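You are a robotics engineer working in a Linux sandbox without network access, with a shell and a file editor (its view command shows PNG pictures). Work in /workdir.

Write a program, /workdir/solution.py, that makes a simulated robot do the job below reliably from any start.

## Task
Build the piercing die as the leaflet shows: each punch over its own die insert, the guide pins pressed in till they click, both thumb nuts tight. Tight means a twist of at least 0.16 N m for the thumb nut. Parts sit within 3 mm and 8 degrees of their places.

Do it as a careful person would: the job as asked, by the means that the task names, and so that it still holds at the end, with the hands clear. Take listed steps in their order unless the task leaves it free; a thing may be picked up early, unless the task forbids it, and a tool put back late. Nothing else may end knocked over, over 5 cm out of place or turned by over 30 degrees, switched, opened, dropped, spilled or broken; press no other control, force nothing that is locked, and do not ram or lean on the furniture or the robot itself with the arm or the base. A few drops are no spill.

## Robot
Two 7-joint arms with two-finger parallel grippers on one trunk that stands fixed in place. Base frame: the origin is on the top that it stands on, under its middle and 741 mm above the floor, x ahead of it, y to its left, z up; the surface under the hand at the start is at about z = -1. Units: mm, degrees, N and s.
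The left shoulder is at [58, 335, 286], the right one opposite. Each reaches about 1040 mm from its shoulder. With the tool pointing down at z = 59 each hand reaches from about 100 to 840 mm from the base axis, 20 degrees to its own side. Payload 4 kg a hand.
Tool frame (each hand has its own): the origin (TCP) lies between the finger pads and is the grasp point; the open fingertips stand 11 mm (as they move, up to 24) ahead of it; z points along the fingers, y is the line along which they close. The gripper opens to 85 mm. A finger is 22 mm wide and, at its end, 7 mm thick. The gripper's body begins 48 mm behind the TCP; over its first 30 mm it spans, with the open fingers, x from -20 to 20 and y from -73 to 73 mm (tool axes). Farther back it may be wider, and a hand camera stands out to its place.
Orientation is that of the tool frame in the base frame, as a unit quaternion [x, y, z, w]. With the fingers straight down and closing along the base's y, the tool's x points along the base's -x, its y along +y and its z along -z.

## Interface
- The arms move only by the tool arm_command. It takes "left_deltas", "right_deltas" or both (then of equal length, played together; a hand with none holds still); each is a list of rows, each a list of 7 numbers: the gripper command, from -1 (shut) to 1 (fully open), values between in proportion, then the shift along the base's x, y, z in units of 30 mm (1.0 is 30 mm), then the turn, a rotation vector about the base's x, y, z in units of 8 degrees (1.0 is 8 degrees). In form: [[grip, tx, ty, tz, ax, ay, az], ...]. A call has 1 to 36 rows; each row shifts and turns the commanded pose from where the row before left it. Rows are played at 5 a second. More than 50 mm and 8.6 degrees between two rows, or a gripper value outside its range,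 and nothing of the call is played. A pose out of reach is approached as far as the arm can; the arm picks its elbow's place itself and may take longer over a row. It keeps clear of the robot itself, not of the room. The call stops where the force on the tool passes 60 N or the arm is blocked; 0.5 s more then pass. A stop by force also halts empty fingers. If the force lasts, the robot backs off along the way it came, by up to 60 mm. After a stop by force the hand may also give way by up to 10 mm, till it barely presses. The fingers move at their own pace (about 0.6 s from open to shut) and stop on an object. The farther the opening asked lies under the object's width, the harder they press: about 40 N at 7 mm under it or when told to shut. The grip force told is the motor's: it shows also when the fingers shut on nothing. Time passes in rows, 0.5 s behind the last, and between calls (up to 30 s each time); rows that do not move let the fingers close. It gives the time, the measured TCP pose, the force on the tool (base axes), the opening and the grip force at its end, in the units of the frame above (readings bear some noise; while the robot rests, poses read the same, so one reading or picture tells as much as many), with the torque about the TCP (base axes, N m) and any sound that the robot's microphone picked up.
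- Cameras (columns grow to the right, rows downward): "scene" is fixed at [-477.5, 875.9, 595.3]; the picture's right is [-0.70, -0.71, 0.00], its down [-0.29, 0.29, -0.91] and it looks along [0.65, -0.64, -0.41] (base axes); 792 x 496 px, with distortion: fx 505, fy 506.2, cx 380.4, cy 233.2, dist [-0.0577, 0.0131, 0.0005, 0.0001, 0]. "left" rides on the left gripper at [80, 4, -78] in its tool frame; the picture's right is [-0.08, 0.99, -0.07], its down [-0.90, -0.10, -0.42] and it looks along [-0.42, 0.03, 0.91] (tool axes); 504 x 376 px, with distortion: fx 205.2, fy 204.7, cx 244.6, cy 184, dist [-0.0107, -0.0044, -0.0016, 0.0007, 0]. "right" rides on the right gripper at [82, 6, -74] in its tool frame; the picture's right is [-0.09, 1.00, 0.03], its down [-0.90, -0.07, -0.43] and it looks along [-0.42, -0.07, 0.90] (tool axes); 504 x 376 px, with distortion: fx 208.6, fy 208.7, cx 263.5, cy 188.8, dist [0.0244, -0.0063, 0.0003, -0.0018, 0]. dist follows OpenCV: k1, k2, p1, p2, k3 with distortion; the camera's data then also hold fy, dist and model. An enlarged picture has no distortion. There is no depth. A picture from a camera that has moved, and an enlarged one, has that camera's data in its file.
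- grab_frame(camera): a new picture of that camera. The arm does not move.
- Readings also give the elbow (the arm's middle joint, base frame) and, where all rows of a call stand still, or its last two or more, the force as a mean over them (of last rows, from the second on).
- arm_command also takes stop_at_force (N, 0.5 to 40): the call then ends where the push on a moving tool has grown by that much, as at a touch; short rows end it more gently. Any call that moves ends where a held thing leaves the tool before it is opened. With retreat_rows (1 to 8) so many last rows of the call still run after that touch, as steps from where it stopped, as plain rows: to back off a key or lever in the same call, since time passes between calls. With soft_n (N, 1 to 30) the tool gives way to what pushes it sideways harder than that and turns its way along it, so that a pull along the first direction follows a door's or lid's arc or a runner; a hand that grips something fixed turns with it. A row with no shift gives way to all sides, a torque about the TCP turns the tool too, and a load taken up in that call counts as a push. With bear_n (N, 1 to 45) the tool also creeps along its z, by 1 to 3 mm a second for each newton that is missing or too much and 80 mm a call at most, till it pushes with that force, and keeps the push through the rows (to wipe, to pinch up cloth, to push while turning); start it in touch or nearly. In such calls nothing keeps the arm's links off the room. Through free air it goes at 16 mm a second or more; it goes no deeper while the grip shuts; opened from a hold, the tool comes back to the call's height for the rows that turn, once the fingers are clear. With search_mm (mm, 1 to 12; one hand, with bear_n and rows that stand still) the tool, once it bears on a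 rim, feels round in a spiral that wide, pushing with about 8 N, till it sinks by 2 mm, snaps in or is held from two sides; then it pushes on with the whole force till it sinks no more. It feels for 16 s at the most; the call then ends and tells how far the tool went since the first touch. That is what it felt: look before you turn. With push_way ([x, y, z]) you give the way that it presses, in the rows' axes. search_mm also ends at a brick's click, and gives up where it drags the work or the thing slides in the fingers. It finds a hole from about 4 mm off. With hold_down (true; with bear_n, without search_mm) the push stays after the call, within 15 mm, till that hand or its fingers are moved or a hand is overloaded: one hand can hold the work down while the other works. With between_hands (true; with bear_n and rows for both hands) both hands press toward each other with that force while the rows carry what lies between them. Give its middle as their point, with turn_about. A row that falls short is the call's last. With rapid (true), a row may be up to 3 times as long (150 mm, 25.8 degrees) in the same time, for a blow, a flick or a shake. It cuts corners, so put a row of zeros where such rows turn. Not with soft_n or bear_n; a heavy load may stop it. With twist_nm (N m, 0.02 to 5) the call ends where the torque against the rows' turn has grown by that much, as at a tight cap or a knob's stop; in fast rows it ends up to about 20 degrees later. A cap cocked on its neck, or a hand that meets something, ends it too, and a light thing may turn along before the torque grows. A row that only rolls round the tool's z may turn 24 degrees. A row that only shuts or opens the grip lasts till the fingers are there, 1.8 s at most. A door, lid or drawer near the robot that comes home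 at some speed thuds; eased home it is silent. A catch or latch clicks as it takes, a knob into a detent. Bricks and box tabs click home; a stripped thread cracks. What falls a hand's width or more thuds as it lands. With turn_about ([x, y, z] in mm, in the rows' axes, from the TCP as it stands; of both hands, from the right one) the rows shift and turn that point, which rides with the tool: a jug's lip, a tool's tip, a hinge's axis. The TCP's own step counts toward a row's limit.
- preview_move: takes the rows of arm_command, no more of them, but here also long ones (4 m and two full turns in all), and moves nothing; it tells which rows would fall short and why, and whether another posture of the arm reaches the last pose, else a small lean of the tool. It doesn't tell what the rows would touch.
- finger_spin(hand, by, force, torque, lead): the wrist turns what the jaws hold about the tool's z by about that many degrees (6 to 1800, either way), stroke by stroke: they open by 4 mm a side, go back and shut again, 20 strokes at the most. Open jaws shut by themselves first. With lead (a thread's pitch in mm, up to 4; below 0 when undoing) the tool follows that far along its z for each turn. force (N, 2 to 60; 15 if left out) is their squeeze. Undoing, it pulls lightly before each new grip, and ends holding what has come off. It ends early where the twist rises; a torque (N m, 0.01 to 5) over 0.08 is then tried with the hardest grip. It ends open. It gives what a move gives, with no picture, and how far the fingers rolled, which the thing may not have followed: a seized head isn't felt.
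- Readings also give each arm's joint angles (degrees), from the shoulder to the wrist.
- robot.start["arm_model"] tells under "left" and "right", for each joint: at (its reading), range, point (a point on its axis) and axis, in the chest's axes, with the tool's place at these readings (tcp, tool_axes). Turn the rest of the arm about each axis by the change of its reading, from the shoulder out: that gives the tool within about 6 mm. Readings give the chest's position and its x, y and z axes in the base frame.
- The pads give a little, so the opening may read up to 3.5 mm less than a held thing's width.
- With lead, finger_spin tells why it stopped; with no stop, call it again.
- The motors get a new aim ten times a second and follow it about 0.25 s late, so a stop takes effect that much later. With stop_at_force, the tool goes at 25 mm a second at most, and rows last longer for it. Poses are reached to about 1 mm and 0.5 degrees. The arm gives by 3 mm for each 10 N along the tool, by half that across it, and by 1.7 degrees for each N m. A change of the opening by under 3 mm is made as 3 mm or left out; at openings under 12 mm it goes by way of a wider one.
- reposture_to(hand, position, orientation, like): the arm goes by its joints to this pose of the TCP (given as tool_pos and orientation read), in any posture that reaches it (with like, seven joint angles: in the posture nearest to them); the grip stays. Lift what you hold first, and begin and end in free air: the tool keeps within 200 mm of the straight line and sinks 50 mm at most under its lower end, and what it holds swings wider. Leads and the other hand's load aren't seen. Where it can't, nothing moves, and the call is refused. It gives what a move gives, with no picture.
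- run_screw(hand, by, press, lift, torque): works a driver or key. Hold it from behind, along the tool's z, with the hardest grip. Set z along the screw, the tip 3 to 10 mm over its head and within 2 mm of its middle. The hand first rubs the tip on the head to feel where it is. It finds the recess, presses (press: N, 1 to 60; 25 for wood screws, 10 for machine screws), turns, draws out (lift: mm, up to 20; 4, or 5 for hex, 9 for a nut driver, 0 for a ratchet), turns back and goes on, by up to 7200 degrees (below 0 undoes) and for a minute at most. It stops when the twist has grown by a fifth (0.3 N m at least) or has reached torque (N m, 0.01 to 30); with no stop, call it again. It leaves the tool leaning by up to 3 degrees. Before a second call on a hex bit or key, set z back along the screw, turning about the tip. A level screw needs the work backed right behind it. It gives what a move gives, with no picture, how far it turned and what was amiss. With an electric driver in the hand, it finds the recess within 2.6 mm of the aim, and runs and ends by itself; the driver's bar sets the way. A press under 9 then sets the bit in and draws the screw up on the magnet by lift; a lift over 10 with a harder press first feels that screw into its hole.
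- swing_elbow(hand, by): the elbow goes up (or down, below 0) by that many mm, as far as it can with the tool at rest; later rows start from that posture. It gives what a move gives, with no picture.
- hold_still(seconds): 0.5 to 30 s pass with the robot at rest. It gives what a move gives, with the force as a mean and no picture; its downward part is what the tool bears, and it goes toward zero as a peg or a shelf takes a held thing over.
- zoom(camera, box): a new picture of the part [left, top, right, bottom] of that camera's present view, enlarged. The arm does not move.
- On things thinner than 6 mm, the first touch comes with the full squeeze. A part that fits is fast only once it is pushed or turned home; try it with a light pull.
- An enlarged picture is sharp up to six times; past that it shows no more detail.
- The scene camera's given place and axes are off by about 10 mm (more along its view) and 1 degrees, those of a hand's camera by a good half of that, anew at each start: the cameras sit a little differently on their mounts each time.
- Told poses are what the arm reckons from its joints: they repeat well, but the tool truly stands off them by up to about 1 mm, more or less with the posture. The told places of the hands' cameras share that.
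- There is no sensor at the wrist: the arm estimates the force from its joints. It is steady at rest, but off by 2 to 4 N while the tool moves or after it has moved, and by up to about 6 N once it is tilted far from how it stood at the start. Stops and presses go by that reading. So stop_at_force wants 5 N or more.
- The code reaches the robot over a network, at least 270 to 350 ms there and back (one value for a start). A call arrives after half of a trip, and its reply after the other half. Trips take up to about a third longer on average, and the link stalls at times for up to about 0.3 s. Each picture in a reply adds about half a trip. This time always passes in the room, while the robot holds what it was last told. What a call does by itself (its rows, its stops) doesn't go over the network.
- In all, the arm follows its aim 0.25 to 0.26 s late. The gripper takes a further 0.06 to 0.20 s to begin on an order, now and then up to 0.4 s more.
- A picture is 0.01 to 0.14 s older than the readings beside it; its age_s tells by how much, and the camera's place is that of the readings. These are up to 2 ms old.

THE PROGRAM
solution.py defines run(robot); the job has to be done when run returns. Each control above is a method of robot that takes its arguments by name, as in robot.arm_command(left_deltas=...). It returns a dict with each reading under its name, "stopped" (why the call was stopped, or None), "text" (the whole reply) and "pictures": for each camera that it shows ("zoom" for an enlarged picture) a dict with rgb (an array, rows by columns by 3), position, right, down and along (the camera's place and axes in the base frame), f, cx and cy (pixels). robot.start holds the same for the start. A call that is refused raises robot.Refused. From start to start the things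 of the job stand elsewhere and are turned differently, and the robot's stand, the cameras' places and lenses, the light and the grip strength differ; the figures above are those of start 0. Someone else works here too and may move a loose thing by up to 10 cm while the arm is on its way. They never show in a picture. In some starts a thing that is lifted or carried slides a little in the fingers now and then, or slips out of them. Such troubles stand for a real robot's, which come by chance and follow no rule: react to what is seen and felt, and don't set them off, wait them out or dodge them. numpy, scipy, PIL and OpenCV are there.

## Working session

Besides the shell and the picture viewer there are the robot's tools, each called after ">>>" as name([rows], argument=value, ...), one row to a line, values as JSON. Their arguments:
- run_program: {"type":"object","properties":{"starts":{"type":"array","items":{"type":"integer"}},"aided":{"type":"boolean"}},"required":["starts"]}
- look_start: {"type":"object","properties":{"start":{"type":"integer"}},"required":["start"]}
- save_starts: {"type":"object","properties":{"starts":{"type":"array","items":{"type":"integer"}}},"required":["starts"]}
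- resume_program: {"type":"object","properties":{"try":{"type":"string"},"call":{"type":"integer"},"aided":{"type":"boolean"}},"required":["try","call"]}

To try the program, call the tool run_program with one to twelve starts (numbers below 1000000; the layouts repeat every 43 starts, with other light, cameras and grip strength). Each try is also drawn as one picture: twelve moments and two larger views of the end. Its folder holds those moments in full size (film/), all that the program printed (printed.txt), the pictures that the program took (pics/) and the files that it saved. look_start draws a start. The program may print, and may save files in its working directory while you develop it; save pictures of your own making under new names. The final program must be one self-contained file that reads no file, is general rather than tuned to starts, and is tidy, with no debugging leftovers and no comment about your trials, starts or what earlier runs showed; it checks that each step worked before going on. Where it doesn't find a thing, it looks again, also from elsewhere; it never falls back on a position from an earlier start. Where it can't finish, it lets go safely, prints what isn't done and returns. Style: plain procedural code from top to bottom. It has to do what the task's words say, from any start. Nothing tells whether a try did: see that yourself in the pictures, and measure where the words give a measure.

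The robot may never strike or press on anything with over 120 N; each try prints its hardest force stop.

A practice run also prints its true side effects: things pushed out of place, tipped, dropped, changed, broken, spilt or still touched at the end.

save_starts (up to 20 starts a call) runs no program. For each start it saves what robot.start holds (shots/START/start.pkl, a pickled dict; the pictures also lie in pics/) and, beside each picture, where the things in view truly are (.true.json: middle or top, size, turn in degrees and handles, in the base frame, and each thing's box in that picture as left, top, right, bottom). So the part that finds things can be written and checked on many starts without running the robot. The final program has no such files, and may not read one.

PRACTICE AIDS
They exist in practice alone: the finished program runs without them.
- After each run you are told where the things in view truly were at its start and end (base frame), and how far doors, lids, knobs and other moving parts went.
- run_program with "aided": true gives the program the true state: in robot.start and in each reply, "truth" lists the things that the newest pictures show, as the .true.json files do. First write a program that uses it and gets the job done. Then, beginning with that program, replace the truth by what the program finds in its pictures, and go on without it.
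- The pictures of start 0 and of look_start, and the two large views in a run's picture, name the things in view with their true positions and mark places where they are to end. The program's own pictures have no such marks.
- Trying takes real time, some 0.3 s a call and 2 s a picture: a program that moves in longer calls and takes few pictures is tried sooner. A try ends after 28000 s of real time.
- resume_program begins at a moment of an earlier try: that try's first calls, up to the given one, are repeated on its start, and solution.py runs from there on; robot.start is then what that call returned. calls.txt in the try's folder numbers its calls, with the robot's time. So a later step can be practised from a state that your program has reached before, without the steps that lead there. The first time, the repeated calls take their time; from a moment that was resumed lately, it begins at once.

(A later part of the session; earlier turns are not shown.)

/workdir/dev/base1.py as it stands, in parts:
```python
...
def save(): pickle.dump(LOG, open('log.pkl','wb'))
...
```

View /workdir/runs/047_start85/film.png

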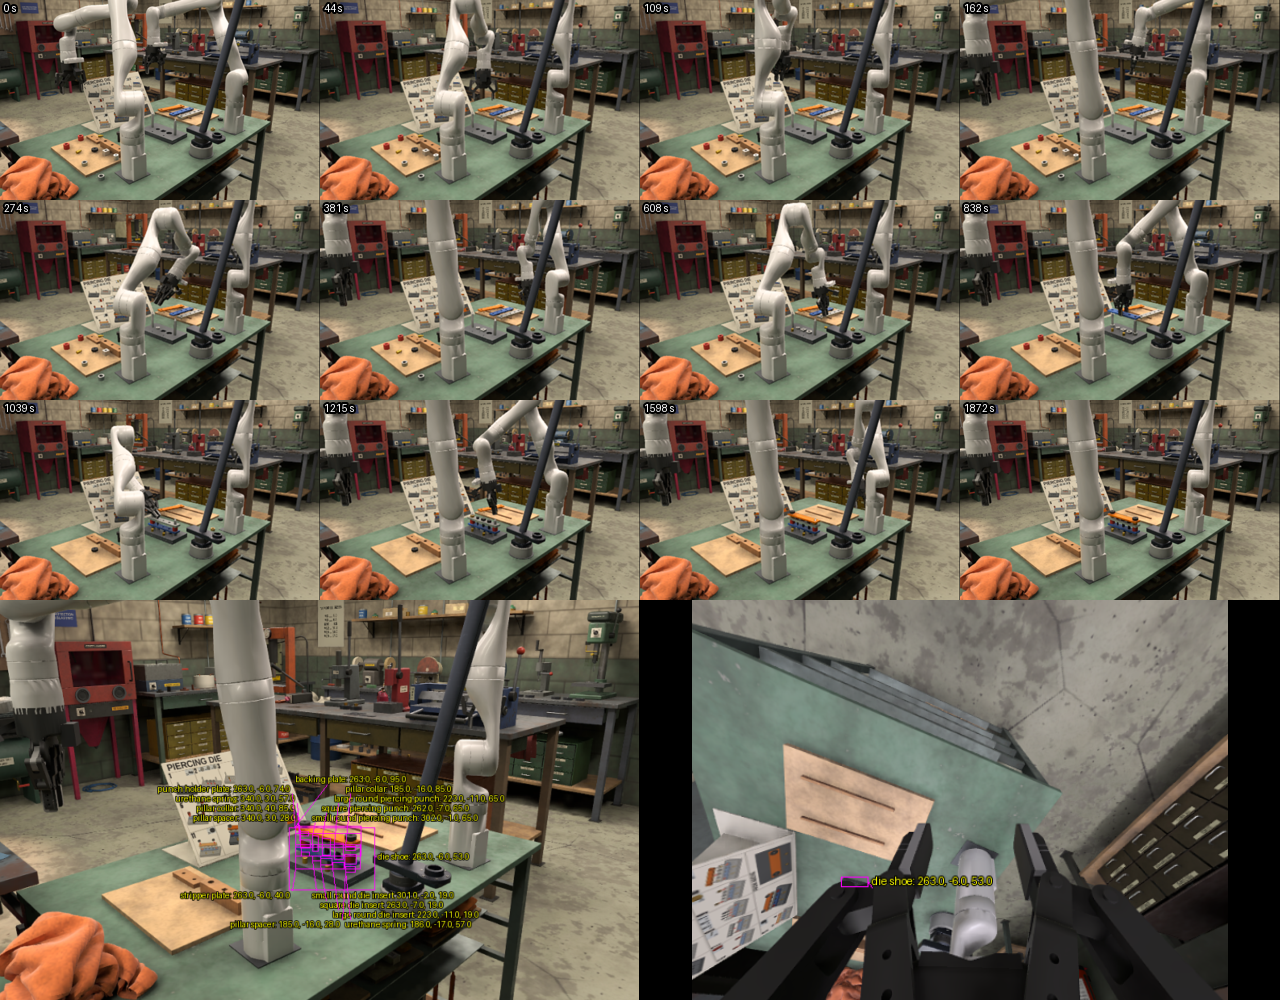

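```bash
cd /workdir && for d in runs/047_start*; do echo "== $d: $(ls $d/pics | wc -l) files; last: $(ls $d/pics | sort -V | tail -6 | tr '\n' ' ')"; awk '{print $4}' $d/calls.txt | sort | uniq -c | tr '\n' ' '; echo; tail -1 $d/calls.txt; done; awk 'NF>4' runs/047_start*/calls.txt | head; grep -n "^def " solution.py | tail -50; sed -n '/^def run/,$p' solution.py
```

```text
== runs/047_start66: 656 files; last: 933_zoom.json 933_zoom.png 942_zoom.json 942_zoom.png 943_zoom.json 943_zoom.png 
    455 arm_command       8 finger_spin      95 reposture_to     325 zoom 
883 2150.4 s reposture_to
== runs/047_start68: 566 files; last: 801_zoom.json 801_zoom.png 811_zoom.json 811_zoom.png 812_zoom.json 812_zoom.png 
    380 arm_command       8 finger_spin      86 reposture_to     280 zoom 
754 1901.8 s reposture_to
== runs/047_start70: 1558 files; last: 1501_zoom.json 1501_zoom.png 1510_zoom.json 1510_zoom.png 1511_zoom.json 1511_zoom.png 
    488 arm_command       8 finger_spin     171 reposture_to     776 zoom 
1443 2923.1 s reposture_to
== runs/047_start72: 672 files; last: 967_zoom.json 967_zoom.png 976_zoom.json 976_zoom.png 977_zoom.json 977_zoom.png 
    473 arm_command       8 finger_spin     102 reposture_to     333 zoom 
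916 2230.4 s reposture_to
== runs/047_start74: 596 files; last: 856_zoom.json 856_zoom.png 866_zoom.json 866_zoom.png 867_zoom.json 867_zoom.png 
    423 arm_command       8 finger_spin      84 reposture_to     295 zoom 
810 1909.4 s reposture_to
== runs/047_start77: 632 files; last: 862_zoom.json 862_zoom.png 873_zoom.json 873_zoom.png 874_zoom.json 874_zoom.png 
    410 arm_command       8 finger_spin      86 reposture_to     313 zoom 
817 1920.4 s reposture_to
== runs/047_start79: 594 files; last: 863_zoom.json 863_zoom.png 874_zoom.json 874_zoom.png 875_zoom.json 875_zoom.png 
    416 arm_command       8 finger_spin      99 reposture_to     294 zoom 
817 2032.0 s reposture_to
== runs/047_start81: 746 files; last: 1004_zoom.json 1004_zoom.png 1013_zoom.json 1013_zoom.png 1014_zoom.json 1014_zoom.png 
    470 arm_command       8 finger_spin     108 reposture_to     370 zoom 
956 2293.6 s reposture_to
== runs/047_start83: 634 files; last: 882_zoom.json 882_zoom.png 892_zoom.json 892_zoom.png 893_zoom.json 893_zoom.png 
    414 arm_command       8 finger_spin     100 reposture_to     314 zoom 
836 1970.5 s reposture_to
== runs/047_start85: 592 files; last: 827_zoom.json 827_zoom.png 837_zoom.json 837_zoom.png 838_zoom.json 838_zoom.png 
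    397 arm_command       8 finger_spin      84 reposture_to     293 zoom 
782 1871.4 s reposture_to
1402:def park():
1409:def zoomed(hand, box, fingers=False):
1413:def look(hand, points, margin, fingers=False):
1423:def look_at(hand, body, margin):
1427:def scan(x, y, height=400, hands=HANDS):
1443:def find_fixture(kind, views, centre, reach, yaws, lifts=(0,), lean=0):
1453:def find_shoe(hand):
1468:def with_foot(leaflet):
1473:def find_leaflet(views):
1478:def calibration_poses(hand):
1490:def calibrate(hand):
1516:def survey(hands=HANDS, xs=(210, 430), first=470):
1522:def missing_kinds():
1527:def find_all_parts(views):
1532:def explore():
1556:def drop_stale(views):
1567:def relocated(body, views, riders=(), hiding=()):
1587:def review(views):
1601:def seek():
1616:def locate_shoe(views, hiding=()):
1623:def refound(part, views, others):
1632:def recheck(part, views):
1647:def let_go(hand):
1654:def comes_free(hand):
1661:def pick_up(part, target):
1708:def in_hand(hand):
1712:def check_grip(hand):
1731:def tool_to_put(target):
1736:def lose(hand):
1742:def set_down(hand):
1750:def put_down(hand, targets):
1763:def set_aside(part, seat=None, limit=np.inf):
1772:def shove(part):
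1788:def make_room(part, seat):
1797:def look_at_shoe(hand):
1801:def height_over(hand, target):
1805:def line_up(hand, target, lift):
1823:def lower(hand, target, enough):
1837:def seen_in_place(step, highest):
1849:def press(part, forces):
1870:def bring_home(step, highest, clicks):
1885:def spin(hand, by, calls, **options):
1895:def unscrew(hand):
1904:def screw_on(hand, step):
1926:def is_held_square():
1933:def put_in(plan, step):
1952:def fit_part(part, step, seat):
1965:def do_step(step):
1989:def stand_clear():
1999:def run(robot):
def runs_into(part, way, other):
    """Whether a shift takes a part into another body, or farther into it than it seems to be already."""
    core = apply(part['pose'], 0.7 * skin(part['kind']))
    return (distance_to(other, core + way) == 0).sum() > 1.5 * (distance_to(other, core) == 0).sum()


def plan_shove(part):
    """How the shut fingers can best push a part toward more room: the hand, its first pose and its shift."""
    others, start, plans = surroundings(part, place_of(part)), place_of(part), []
    tall = [body for body in others if SHAPES[body['kind']]['extent'] > 250]
    nearest = min(others, key=lambda other: distance_to(other, start + 10 * UP))
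    obstacles, hull = boxed(others), hand_hull(0)
    for bearing in heading_of(nearest['pose']) + np.arange(0, 360, 10):
        tools, costs = pushers(part, bearing)
        for points in (hull[:16], hull[::8]):
            if (usable := np.isfinite(costs)).any():
                costs[usable] += crowding(tools[usable], points, obstacles + boxed([part])) / 2
        tools, costs, tightest = tools[np.argsort(costs)[:120]], np.sort(costs)[:120], 0
        for length in range(11, 100 if 'plate' in part['kind'] else 56, 11):
            way = length * turn(z=bearing)[:3, 0]
            if np.isinf(costs + tightest).all() or any(runs_into(part, 0.8 * way, other) for other in others):
                break
            tightest, end = np.maximum(tightest, crowding(shift(*way) @ tools, hull, obstacles)), start + 0.8 * way
            cornered = any(distance_to(body, end) < min(60, distance_to(body, start) - 1) for body in tall)
            room = np.mean([min(distance_to(other, end + z * UP) for other in others) for z in (10, 80)]
                           + [np.linalg.norm(end - place_of(nearest))])
            for hand in HANDS if length in (33, 55, 99) and clutter_distance(end) > 30 and not cornered else ():
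                total = costs + tightest + strain(hand, shift(*way) @ tools) + reluctance(hand, tools)
                cost, index = roomiest(hand, tools, total, hull, obstacles + boxed([part]))
                plans.append((cost - room / 4 + length / 25, hand, tools[index], way))
    plans = sorted((plan for plan in plans if np.isfinite(plan[0])), key=lambda plan: plan[0])
    for plan in plans[:24]:
        there = access(part, shift(*0.7 * plan[3]) @ part['pose'][None], [0])
        if plan_move(part['kind'], there, there, 50):
            return plan[1:]
    return plans[0][1:] if plans else (None, None, None)


def raised(pose, height):
    return shift(z=max(0, STATE['table'] + height - pose[2, 3])) @ pose


def swing(hand, start, joints, end):
    """The poses that the tool passes when all joints turn evenly, from angles that hold at or under the start."""
    poses = tool_for(hand, np.linspace(joints, joints_for(hand, end), 30))
    return shift(*np.linspace((start - poses[0])[:3, 3], 0, 30).T) @ poses


def neutral(hand, bearing):
    """An easy pose high over the table, in a direction from the shoulder."""
    return shift(*SHOULDER[hand][:2]) @ turn(z=bearing) @ pointing((350, 0, 330), 0)


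def plan_route(hand, goal):
    """The poses between which the arm swings by its joints, from above where it is to above the goal.

    A load sets out low and climbs on the way, so that it never has farther to fall than need be.
    """
    start, held = tool_pose(hand), STATE['held']
    hull = hand_hull(round(opening(hand)))
    if held:
        hull = np.vstack([hull, np.insert(apply(held['pose'], skin(held['kind'])), 3, 3, 1)])
    obstacles, best, lowest = boxed(obstacles_to()), None, np.inf
    heights = [(low, high) for high in range(100, 341, 40) for low in range(100 if held else high, high + 1, 40)]
    for detour, (low, high) in product((0, 1), heights):
        route = [raised(start, low), raised(goal, high)]
        if detour:
            route[1:1] = [neutral(hand, joints_for(hand, pose)[0]) for pose in route]
        cost = ((3 if held else 1) * low + high) / 120 + 4 * detour
        if cost > lowest or np.isinf(strain(hand, np.array(route[int(route[0][2, 3] == start[2, 3]):]))).any():
            continue
        for first, last in zip(route, route[1:]):
            joints = joint_angles(hand) if first is route[0] else joints_for(hand, first)
            cost += crowding(swing(hand, first, joints, last), hull, obstacles, 30).max()
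        for end, above in ((start, route[0]), (goal, route[-1])):
            cost += crowding(np.linspace(end, above, 6), hull, obstacles[:len(STATE['robot parts'])]).max()
        if cost < lowest:
            best, lowest = route, cost
    return best or [start, neutral(hand, joints_for(hand, start)[0]), neutral(hand, joints_for(hand, goal)[0]), goal]


# ---------------------------------------------------------------- getting about and looking

def is_at(hand, pose):
    return np.abs(step_between(tool_pose(hand), pose)).max() < 3


def holding(hand):
    return bool(STATE['held']) and abs(opening(hand) - STATE['held']['width']) < 5


def has_reached(hand, goal):
    """Tells whether the tool is at the goal, after one gentle try if it is nearly there; a failure is remembered."""
    if not is_at(hand, goal) and np.abs(step_between(tool_pose(hand), goal)).max() < 12:
        STATE['aim'][hand] = tool_pose(hand)
        follow(hand, [goal], stride=2, stop_at_force=8)
    if not is_at(hand, goal):
        STATE['failed'][hand].append(goal)
    return is_at(hand, goal)


def travel(hand, goal):
    """Takes the tool through free air to the goal, unless it loses its load; the other arm first makes way."""
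    if STATE['busy'] not in (hand, None):
        park()
    STATE['busy'], loaded, route = hand, holding(hand), []
    if np.abs(step_between(tool_pose(hand), goal) * (1, 1, 0, 1, 1, 1)).max() > 8:
        route = plan_route(hand, goal)
    for k, pose in enumerate(route + [goal]):
        if is_at(hand, pose):
            continue
        if k == len(route):
            feel(hand, pose, 12, stride=10)
        elif k == 0:
            follow(hand, [pose], stride=30)
        elif not reposture(hand, pose):
            follow(hand, swing(hand, tool_pose(hand), joint_angles(hand), pose)[1:], stop_at_force=12)
        if holding(hand) != loaded:
            return False
        if (k or not route) and not has_reached(hand, pose):
            STATE['failed'][hand] += [goal] * (pose is not goal)
            return False
    return True


def park():
    hand = STATE['busy']
    if hand and not any(travel(hand, neutral(hand, 60 * SIDE[hand])) for _ in range(3)):
        raise RuntimeError(f'the {hand} arm could not get out of the way')
    STATE['busy'] = None


def zoomed(hand, box, fingers=False):
    return make_view(hand, call('zoom', camera=hand, box=box)['pictures']['zoom'], opening(hand), fingers)


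def look(hand, points, margin, fingers=False):
    """An enlarged view that holds the points and a margin (mm) around them."""
    camera = STATE['cameras'][hand]
    points = np.reshape(points, (-1, 1, 3)) + margin * np.vstack([np.eye(3), -np.eye(3)])
    pixels = project(dict(camera, pose=tool_pose(hand) @ camera['mount']), points.reshape(-1, 3)).clip(0, (504, 376))
    half = np.maximum(np.ptp(pixels, axis=0) / 2, (42, 32))
    middle = np.clip((pixels.min(0) + pixels.max(0)) / 2, half, (504, 376) - half)
    return zoomed(hand, np.round(np.r_[middle - half, middle + half]).astype(int).tolist(), fingers)


def look_at(hand, body, margin):
    return look(hand, apply(body['pose'], skin(body['kind'])), margin)


def scan(x, y, height=400, hands=HANDS):
    """Views of the table (one, or none if no hand gets there) from about over a point."""
    options, headings, obstacles = [], np.arange(-90, 91, 15), boxed(scene())
    for hand, ahead, tilt, z in product(hands, (0, 60, -60, 120), (0, 12), {height, 400}):
        tools = pointing((x + ahead, y, STATE['table'] + z), headings, tilt) @ shift(-80, 0, 78)
        costs = (strain(hand, tools) + reluctance(hand, tools) / 2 + np.abs(headings) / 90 + abs(ahead) / 40 + z / 40
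                 - tilt / 20 + 2 * (y * SIDE[hand] < 0))
        options += [(cost, hand, tool) for cost, tool in zip(costs, tools) if np.isfinite(cost)]
    for _, hand, tool in sorted(options, key=lambda option: option[0]):
        if crowding(tool[None], hand_hull(85), obstacles, 30)[0] < 1:
            return [stitch([zoomed(hand, box) for box in SCAN_BOXES])] if travel(hand, tool) else []
    return []


# ---------------------------------------------------------------- getting to know the workplace

def find_fixture(kind, views, centre, reach, yaws, lifts=(0,), lean=0):
    """The best fit of a large thing, looked for around a centre."""
    views = sorted(views, key=lambda view: abs(place_of(view)[1] - centre[1]))[:6]
    guesses = [dict(kind=kind, pose=shift(*centre) @ turn(z=yaw) @ turn(y=-lean)) for yaw in yaws]
    slack = (30, 30, 5, 1, 5, 20) if lean else (30, 30, 5, 0.01, 0.01, 20)
    fits = [fit(guess, views, (8, 6, 4, 3, 2, 1.5), slack=slack)
            for guess in search(guesses, views, reach, 6, lifts)[:3]]
    return max(fits, key=lambda body: body['match'] * body['length'])


def find_shoe(hand):
    """Finds the shoe roughly, with a camera that is not calibrated yet, and the leaflet behind it."""
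    views, best = [], dict(match=0)
    for x, y in product((350, 250), (150, -100, 330, -250)):
        for view in scan(x, y, hands=[hand]):
            views.append(view)
            shoe = find_fixture('shoe', [view], (310, y, 20), (150, 200), range(0, 360, 5), (-18, 0, 18))
            best = max(best, dict(shoe, match=shoe['match'] * min(1, shoe['length'] / 1100)), key=lambda b: b['match'])
        if best['match'] > 0.55 and len(views) > 1:
            STATE.update(shoe=best, table=place_of(best)[2] - 22)
            STATE['fixtures'] = find_leaflet(views)
            return
    raise RuntimeError('the die shoe was not found')


def with_foot(leaflet):
    foot = shift(*place_of(leaflet)[:2], STATE['table']) @ turn(z=heading_of(leaflet['pose']))
    return [leaflet, dict(kind='leaflet foot', pose=foot)]


def find_leaflet(views):
    centre = (520, place_of(STATE['shoe'])[1], STATE['table'] + 7)
    return with_foot(find_fixture('leaflet', views, centre, (110, 180), np.arange(-20, 21, 2.5), lean=60))


def calibration_poses(hand):
    """Five poses from which the shoe is seen, turned against each other as far as is comfortable."""
    tools = np.array([pointing(place_of(STATE['shoe']), heading, tilt) @ shift(-20, 0, -180)
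                      for heading in range(0, 360, 15) for tilt in (-15, 0, 15, 28)])
    costs = strain(hand, tools) + crowding(tools, hand_hull(85), boxed(scene()), 50)
    chosen = [costs.argmin()]
    while len(chosen) < 5:
        differences = (tools[:, None] - tools[chosen])[..., :3, :3] * (1, 1, 3)
        chosen.append((3 * np.linalg.norm(differences, axis=(2, 3)).min(1) - costs).argmax())
    return sorted(tools[chosen], key=lambda tool: joints_for(hand, tool)[6])


def calibrate(hand):
    """Finds how the hand's camera really sits, from views of the shoe and of the finger pads."""
< truncated lines 296-484 >
...se:
        return None
    part['pose'], STATE['grip'][hand] = plan['source'], plan['width'] + plan['gap']
    follow(hand, [over(tool, 22)], stride=10, rest=1)
    feel(hand, tool, 8, stride=3)
    reached = has_reached(hand, tool)
    if not recheck(part, views + [look_at(hand, part, 8)]) or not reached:
        follow(hand, [above], stride=20)
        return None
    follow(hand, [shift(*(part['pose'] - plan['source'])[:2, 3]) @ tool])
    set_grip(hand, 0)
    nominal = np.linalg.inv(plan['grip'])
    offset = step_between(nominal, np.linalg.inv(tool_pose(hand)) @ part['pose']) * (1, 0, 1, 0, 1, 0)
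    taken = nudged(nominal, offset)
    STATE['held'] = dict(kind=part['kind'], width=plan['width'], pose=taken, taken=taken)
    STATE['leads'] = [place_of(part)]
    forget(part)
    if part['kind'] == 'thumb nut' and is_over_shoe(part) and not comes_free(hand):
        unscrew(hand)
    if holding(hand):
        rise(hand, HOVER)
    if holding(hand) and tool_pose(hand)[2, 3] > tool[2, 3] + HOVER / 2:
        return plan
    STATE['failed'][hand].append(tool)
    put_down(hand, [])
    return None


def in_hand(hand):
    return moved(tool_pose(hand), STATE['held'])


def check_grip(hand):
    """Looks how the part sits between the fingers, where it may have slid. Tells whether it is still there."""
    if not holding(hand):
        return False
    held = STATE['held']
    view = moved(np.linalg.inv(tool_pose(hand)), look_at(hand, in_hand(hand), 10))
    firm = fit(dict(held, pose=held['taken']), [view], (1, 0.6, 0.4, 0.3), slack=(0.6, 0.3, 0.3, 0.2, 0.5, 0.3))
    starts = [nudged(held['pose'], np.array([x, 0, z, 0, 0, 0]))
              for x, z in ((0, 0), (-2, 0), (2, 0), (-4.5, 0), (4.5, 0), (0, 5))]
    slid = max((fit(dict(held, pose=pose), [view], (4, 3, 2, 1.5, 1, 0.6, 0.4, 0.3), slack=(8, 0.3, 8, 0.2, 20, 0.3))
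                for pose in starts), key=lambda body: body['match'])
    # The distance from the camera shows only in the part's size, so a change of it counts as far as others go with it.
    ray, slide = unit(place_of(held) - place_of(view)), place_of(slid) - held['taken'][:3, 3]
    likely, noise = 0.5 + slide @ slide - (slide @ ray) ** 2, (33 / held['width']) ** 2
    slid = moved(shift(*-ray * (slide @ ray) * noise / (noise + likely)), slid)
    STATE['held'] = dict(slid, taken=slid['pose']) if min(1, slid['match']) > firm['match'] + 0.1 else firm
    return holding(hand)


def tool_to_put(target):
    """The tool pose that brings the held part to the target."""
    return target @ np.linalg.inv(STATE['held']['pose'])


def lose(hand):
    """Notes that the part has left the fingers."""
    STATE['leads'].insert(0, place_of(in_hand(hand)))
    let_go(hand)


def set_down(hand):
    """Lowers the held part until it rests on something, and lets go."""
    if gap_under(in_hand(hand)) > 3:
        feel(hand, shift(z=-gap_under(in_hand(hand)) - 2) @ STATE['aim'][hand], 6, stride=4)
    STATE['loose'].append(in_hand(hand))
    let_go(hand)


def put_down(hand, targets):
    """Takes the held part to the first of the resting poses that it can get to."""
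    for target in targets:
        if holding(hand) and all(travel(hand, over(tool_to_put(target), height)) and check_grip(hand)
                                 for height in (HOVER, HOVER - 8)):
            feel(hand, shift(z=-2) @ tool_to_put(target), 6, stride=3)
            break
    if holding(hand):
        set_down(hand)
    else:
        lose(hand)


def set_aside(part, seat=None, limit=np.inf):
    """Moves a part to a free spot; tells whether there was a way to try that costs less than the limit."""
    spot = access_to_spot(part, seat, limit)
    plan = spot and pick_up(part, spot)
    if plan:
        put_down(plan['hand'], [plan['target'], plan['source']])
    return bool(spot)


def shove(part):
    """Pushes a part that cannot be gripped a little way along; tells whether there was a way to try."""
    hand, tool, way = plan_shove(part)
    if hand and travel(hand, over(tool, HOVER)):
        set_grip(hand, 0)
        feel(hand, tool, 8, stride=3)
        if is_at(hand, tool):
            feel(hand, shift(*way) @ tool, 8, stride=3, tries=2)
        STATE['failed'][hand].append(tool)
        rise(hand, HOVER)
        set_grip(hand, 60)
        STATE['leads'] = [place_of(part) + way]
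        forget(part)
    return bool(hand)


def make_room(part, seat):
    """Gets a part out of a place from which it cannot go to its seat, if need be by moving what is next to it."""
    neighbours = sorted(near(STATE['loose'], place_of(part), 45), key=lambda other: distance_to(other, place_of(part)))
    if not (set_aside(part, seat) or any(set_aside(other) for other in neighbours[1:]) or shove(part)):
        doubt(part)


# ---------------------------------------------------------------- building

def look_at_shoe(hand):
    return locate_shoe([look_at(hand, STATE['shoe'], 20)], [in_hand(hand)] if STATE['held'] else [])


def height_over(hand, target):
    return place_of(in_hand(hand))[2] - (STATE['shoe']['pose'] @ target)[2, 3]


def line_up(hand, target, lift):
    """Brings the held part straight over its target (shoe frame), by sight; a hidden shoe is looked at from beside."""
    sighted = False
    for extra in (25, 6, 6, 6):
        goal = shift(z=lift + extra) @ tool_to_put(STATE['shoe']['pose'] @ target)
        if not (travel(hand, goal) and check_grip(hand)):
            return False
        sighted = look_at_shoe(hand) or sighted or any(
            travel(hand, shift(z=100) @ goal @ shift(y=y)) and look_at_shoe(hand) for y in (70, -70))
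        if not sighted:
            return False
        goal = shift(z=lift + extra) @ tool_to_put(STATE['shoe']['pose'] @ target)
        if extra < 10 and is_at(hand, goal):
            follow(hand, [shift(z=-2) @ goal])
            return True
    return False


def lower(hand, target, enough):
    """Lowers the held part to its target, or to less than enough over it, feeling for the way where it is held up.

    Tells how high over the target it ends.
    """
    for way in (dict(soft_n=2), dict(search_mm=2), dict(search_mm=3.5), None):
        feel(hand, shift(z=-1 - height_over(hand, target)) @ STATE['aim'][hand], 9)
        if not holding(hand) or height_over(hand, target) < enough or not way:
            break
        bear(hand, [10], **way)
        enough = max(enough, 2.3)
    return height_over(hand, target)


def seen_in_place(step, highest):
    """The part of a step as the busy hand sees it on its place or up to a height over it (shoe frame), or None."""
    hand = STATE['busy']
    look_at_shoe(hand)
    part = dict(kind=step[0], pose=STATE['shoe']['pose'] @ shift(*step[1]))
    guesses = [moved(shift(z=lift), part) for lift in np.arange(0, max(highest, 0) + 3, 2.5)]
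    views = [look(hand, [apply(guess['pose'], skin(step[0])) for guess in guesses], 8)]
    best = max((fit(guess, views, (1.5, 1, 0.6, 0.4), die(), (0.15, 0.15, 3, 1.5, 1.5, 1.5)) for guess in guesses),
               key=lambda body: body['match'])
    return moved(np.linalg.inv(STATE['shoe']['pose']), best) if best['match'] > 0.4 else None


def press(part, forces):
    """Presses on a part (shoe frame) with the flat of the shut fingertips, toward its high side if it is cocked."""
    form = SHAPES[part['kind']]
    uphill = np.clip(30 * part['pose'][2, :2], -1, 1) * np.maximum(skin(part['kind'])[:, :2].max(0) - 8, 0) * 0.6
    top = apply(STATE['shoe']['pose'] @ part['pose'], np.r_[uphill, form['top']])
    tools = np.array([pointing(top + fingertip(0) * UP, heading) for heading in range(0, 360, 15)])
    costs = {hand: reluctance(hand, tools) + 4 * (hand != STATE['busy']) for hand in HANDS}
    (cost, index), hand = min((roomiest(hand, shift(z=-4) @ tools, costs[hand], hand_hull(0), boxed(scene())), hand)
                              for hand in HANDS)
    tool = np.linalg.inv(STATE['shoe']['pose']) @ tools[index]
    if np.isinf(cost) or not travel(hand, shift(z=HOVER) @ tools[index]) or not look_at_shoe(hand):
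        return
    set_grip(hand, 0)
    tool = STATE['shoe']['pose'] @ tool
    if travel(hand, shift(z=6) @ tool):
        feel(hand, shift(z=-3) @ tool, 7, stride=1.5)
        bear(hand, forces, soft_n=2)
    rise(hand, 25)
    set_grip(hand, 60)


def bring_home(step, highest, clicks):
    """Presses on a part until it is seen in its place, a pin until it also clicks; tells whether it is there."""
    kind, place, entry = step
    seen = seen_in_place(step, highest)
    for forces in ((8, 14),) if entry else PRESS_FORCES:
        silent = kind == 'guide pin' and STATE['clicks'] == clicks
        if seen and (silent or place_of(seen)[2] > place[2] + (2 if entry else 1.3)) and abs(place[0]) < 70:
            press(seen, forces)
            seen = seen_in_place(step, highest)
    if seen and abs(place_of(seen)[2] - place[2]) > 2.4:
        STATE['loose'].append(moved(STATE['shoe']['pose'], seen))
        return False
    return bool(seen)


def spin(hand, by, calls, **options):
    """Turns the nut between the fingers, in so many calls at most; tells whether the torque asked for was reached."""
    for _ in range(calls):
        reason = call('finger_spin', hand=hand, by=by, lead=NUT_LEAD * by / abs(by), **options)['stopped']
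        STATE['aim'][hand], STATE['grip'][hand] = tool_pose(hand), opening(hand)
        if reason:
            return 'torque asked for' in reason
    return False


def unscrew(hand):
    """Takes the gripped nut off its thread; a hand that stands aslant cannot do that and opens instead."""
    if angle_between(tool_pose(hand)[:3, 2], -UP) < 5:
        spin(hand, -1800, 5)
        set_grip(hand, 0)
    else:
        set_grip(hand, opening(hand) + 8)


def screw_on(hand, step):
    """Runs the held nut down its stud and tells whether it is felt to be tight and not seen to stand high.

    One that jams is undone again; one that turns idly is drawn up until the thread catches or it comes off.
    """
    feel(hand, shift(z=-10) @ STATE['aim'][hand], 6, stride=1.2)
    for _ in range(3):
        if tight := spin(hand, 1800, 4, torque=NUT_SNUG):
            spin(hand, 90, 2, torque=NUT_FIRM)
        seen = seen_in_place(step, 10)
        height = place_of(seen)[2] - step[1][2] if seen else 2
        if tight and height < 2.5:
            return True
        feel(hand, shift(z=height - height_over(hand, shift(*step[1]))) @ STATE['aim'][hand], 8)
        set_grip(hand, 0)
        if tight:
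            unscrew(hand)
        if comes_free(hand):
            break
    return False


def is_held_square():
    """Whether the held part is seen to lie along the tool's axis, so that the wrist can turn it."""
    held = STATE['held']
    return (held['match'] > 0.4 and np.linalg.norm(place_of(held)[:2]) < 1.8
            and angle_between(held['pose'][:3, 2], -UP) < 3)


def put_in(plan, step):
    """Takes the held part so far into its place that it is guided there; tells whether that worked."""
    kind, _, entry = step
    hand, target = plan['hand'], np.linalg.inv(STATE['shoe']['pose']) @ plan['target']
    lift = entry - SHAPES[kind]['foot'] - target[2, 3]
    enough, guided = (2, max(2.3, lift - 20)) if entry else (max(1, lift - 3.5), max(2.3, lift - 3.5))
    for _ in range(3):
        if line_up(hand, target, lift):
            if kind == 'thumb nut' and not is_held_square():
                return False
            if screw_on(hand, step) if kind == 'thumb nut' else lower(hand, target, enough) < guided:
                return True
        if not holding(hand):
            return False
        rise(hand, max(0, lift + 10 - height_over(hand, target)))
    STATE['failed'][hand].append(tool_pose(hand))
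    return False


def fit_part(part, step, seat):
    """One try at putting a loose part in its place; tells whether it is there now."""
    plan, clicks = pick_up(part, seat), STATE['clicks']
    if not plan:
        return False
    if not put_in(plan, step):
        put_down(plan['hand'], [plan['source']])
        return False
    highest = height_over(plan['hand'], shift(*step[1]))
    lose(plan['hand'])
    return step[0] == 'thumb nut' or bring_home(step, highest, clicks)


def do_step(step):
    """Keeps at one step of the leaflet until its part is in place; anything else on the shoe is taken off first."""
    kind, STATE['failed'] = step[0], {hand: [] for hand in HANDS}
    for attempt in range(20):
        if kind in missing_kinds() or len(missing_kinds()) > STATE['unfound']:
            seek()
        parts = [part for part in STATE['loose'] if part['kind'] == kind]
        if not parts:
            raise RuntimeError(f'no {kind} was found')
        part = min(parts, key=lambda part: distance_to(STATE['shoe'], place_of(part)))
        strays = [other for other in STATE['loose'] if other is not part and is_over_shoe(other)]
        seat = access_to_seat(part, step)
        if strays:
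            make_room(strays[0], None)
        elif not (plan := plan_move(kind, access_here(part), seat)):
            make_room(part, seat)
        elif plan['cost'] > 27 and attempt < 6 and set_aside(part, seat, plan['cost'] - 2):
            continue
        elif fit_part(part, step, seat):
            STATE['built'].append(dict(kind=kind, pose=shift(*step[1])))
            return
    raise RuntimeError(f'the {kind} would not go into its place')


def stand_clear():
    """Sets down whatever is still held and takes the hands away from the work."""
    try:
        if STATE['busy'] and holding(STATE['busy']):
            set_down(STATE['busy'])
        park()
    except (RuntimeError, STATE['robot'].Refused) as trouble:
        print(f'The hands may not be clear: {trouble}.')


def run(robot):
    cv2.setNumThreads(1)
    STATE.update(robot=robot, readings=dict(robot.start), grip=dict.fromkeys(HANDS, 85), cameras={}, busy=None,
                 held=None, clicks=0, table=0.0, shoe=None, fixtures=[], loose=[], built=[], leads=[], doubted=[],
                 unfound=0, failed={hand: [] for hand in HANDS}, clutter=np.full(MAP_CELLS, np.inf))
    STATE['robot parts'] = [dict(kind='post', pose=shift())]
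    STATE['aim'] = {hand: tool_pose(hand) for hand in HANDS}
    for hand in HANDS:
        picture = robot.start['pictures'][hand]
        told = np.linalg.inv(tool_pose(hand)) @ camera_pose(picture)
        STATE['cameras'][hand] = dict(told=told, mount=told, scale=1.0, f=picture['f'],
                                      centre=(picture['cx'], picture['cy']))
        STATE['robot parts'].append(dict(kind='arm base', pose=shift(*SHOULDER[hand][:2])))
    try:
        explore()
        seek()
        for step in STEPS:
            do_step(step)
        print('The die is built.')
    except (RuntimeError, robot.Refused) as trouble:
        print(f'Stopped: {trouble}. Not fitted:', ', '.join(kind for kind, _, _ in STEPS[len(STATE['built']):]))
    finally:
        stand_clear()
```

View /workdir/runs/047_start70/film.png

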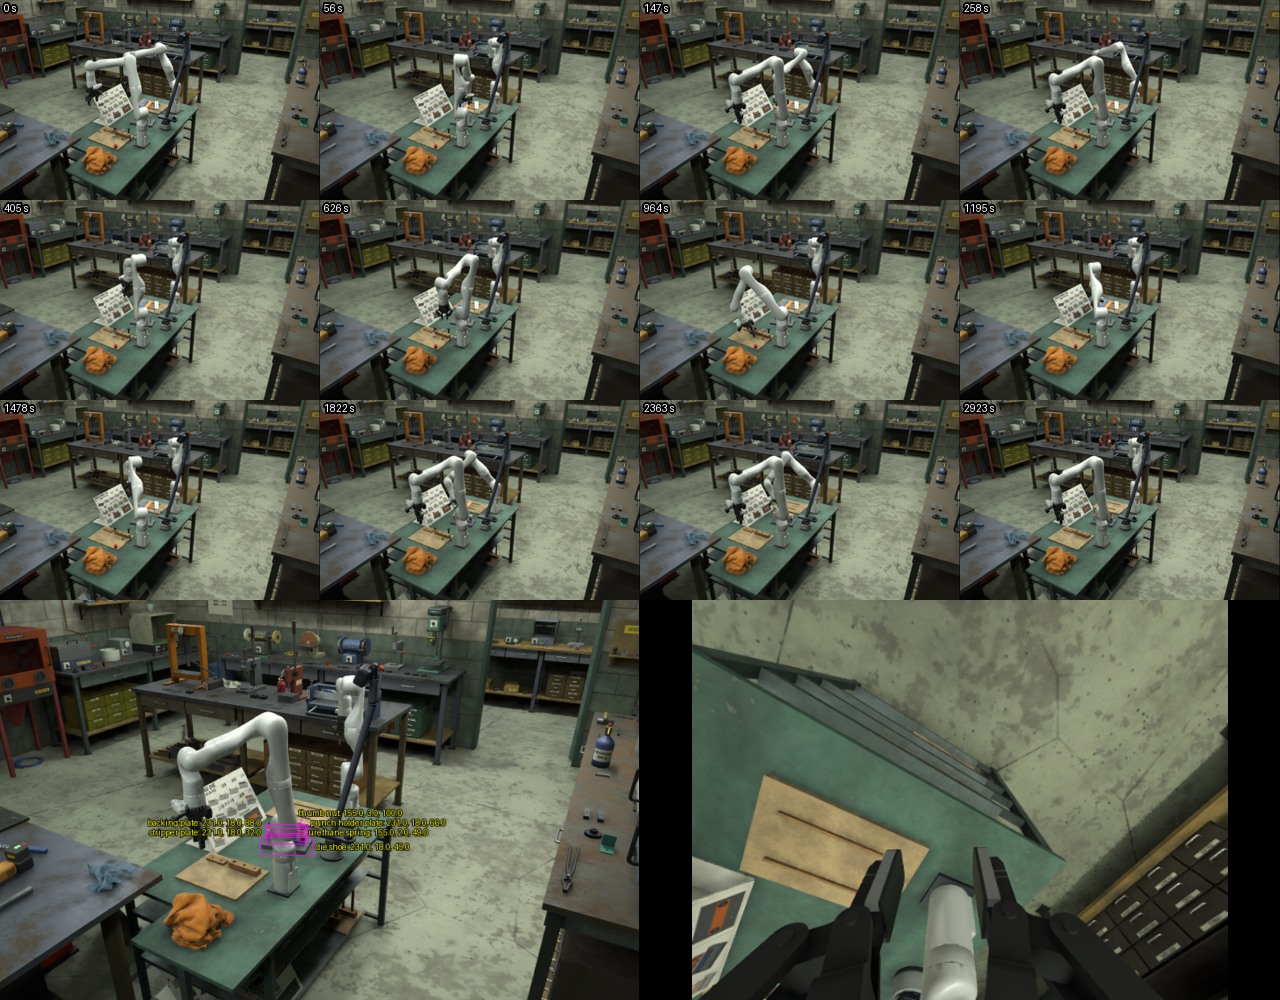

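```bash
cd /workdir && python3 - <<'E'
import glob,os,re
from PIL import Image,ImageDraw
ds=sorted(glob.glob('runs/047_start*'))
W,H=500,375
for part,sub in enumerate((ds[:5],ds[5:])):
    m=Image.new('RGB',(W*4,H*3))
    k=0
    for d in sub:
        ps=sorted(glob.glob(d+'/pics/*_zoom.png'),key=lambda p:int(os.path.basename(p).split('_')[0]))
        for p in ps[-2:]:
            im=Image.open(p).convert('RGB'); im.thumbnail((W,H))
            ImageDraw.Draw(im).text((4,4),d[-7:]+' '+os.path.basename(p),fill=(255,255,0))
            m.paste(im,((k%4)*W,(k//4)*H)); k+=1
    m.save(f'/tmp/end047_{part}.png')
E
cat runs/047_start66/pics/943_zoom.json; ls dev | head -80
```

```text
{"position": [289.4, -110.5, 195.9], "right": [-0.9985, 0.0125, -0.0532], "down": [-0.0113, 0.9051, 0.4249], "along": [0.0535, 0.425, -0.9036], "f": 811.4, "cx": 153.7, "cy": -68.2, "age_s": 0.021}NOTES.md
a_tmp.py
an.py
base0.py
base1.py
c5.pkl
cal1.py
cal2.py
cal3.pkl
cal3.py
cal5.pkl
core.py
dims.py
ed.py
exp1.py
exp2.py
fake.py
feas.py
final_043.py
fing.py
fix5.pkl
hooks.py
hues.py
lg.sh
lib.py
meas.py
meas2.py
meas3.py
mk.sh
mont.py
mos.py
nuts.py
only.py
own.py
pl.py
res.py
rp.py
rs.sh
slips.py
stress.py
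stuck.pkl
t1.py
t10.py
t11.py
t12.py
t2.py
t3.py
t4.py
t5.py
t6.py
t7.py
t8.py
t9.py
tq.py
tr.py
v0.py
w_.py
why.py
world0.pkl
world1.pkl
world100.pkl
world101.pkl
world103.pkl
world105.pkl
world107.pkl
world109.pkl
world11.pkl
world112.pkl
world115.pkl
world118.pkl
world12.pkl
world120.pkl
world127.pkl
world128.pkl
world129.pkl
world133.pkl
world134.pkl
world135.pkl
world136.pkl
world137.pkl
```

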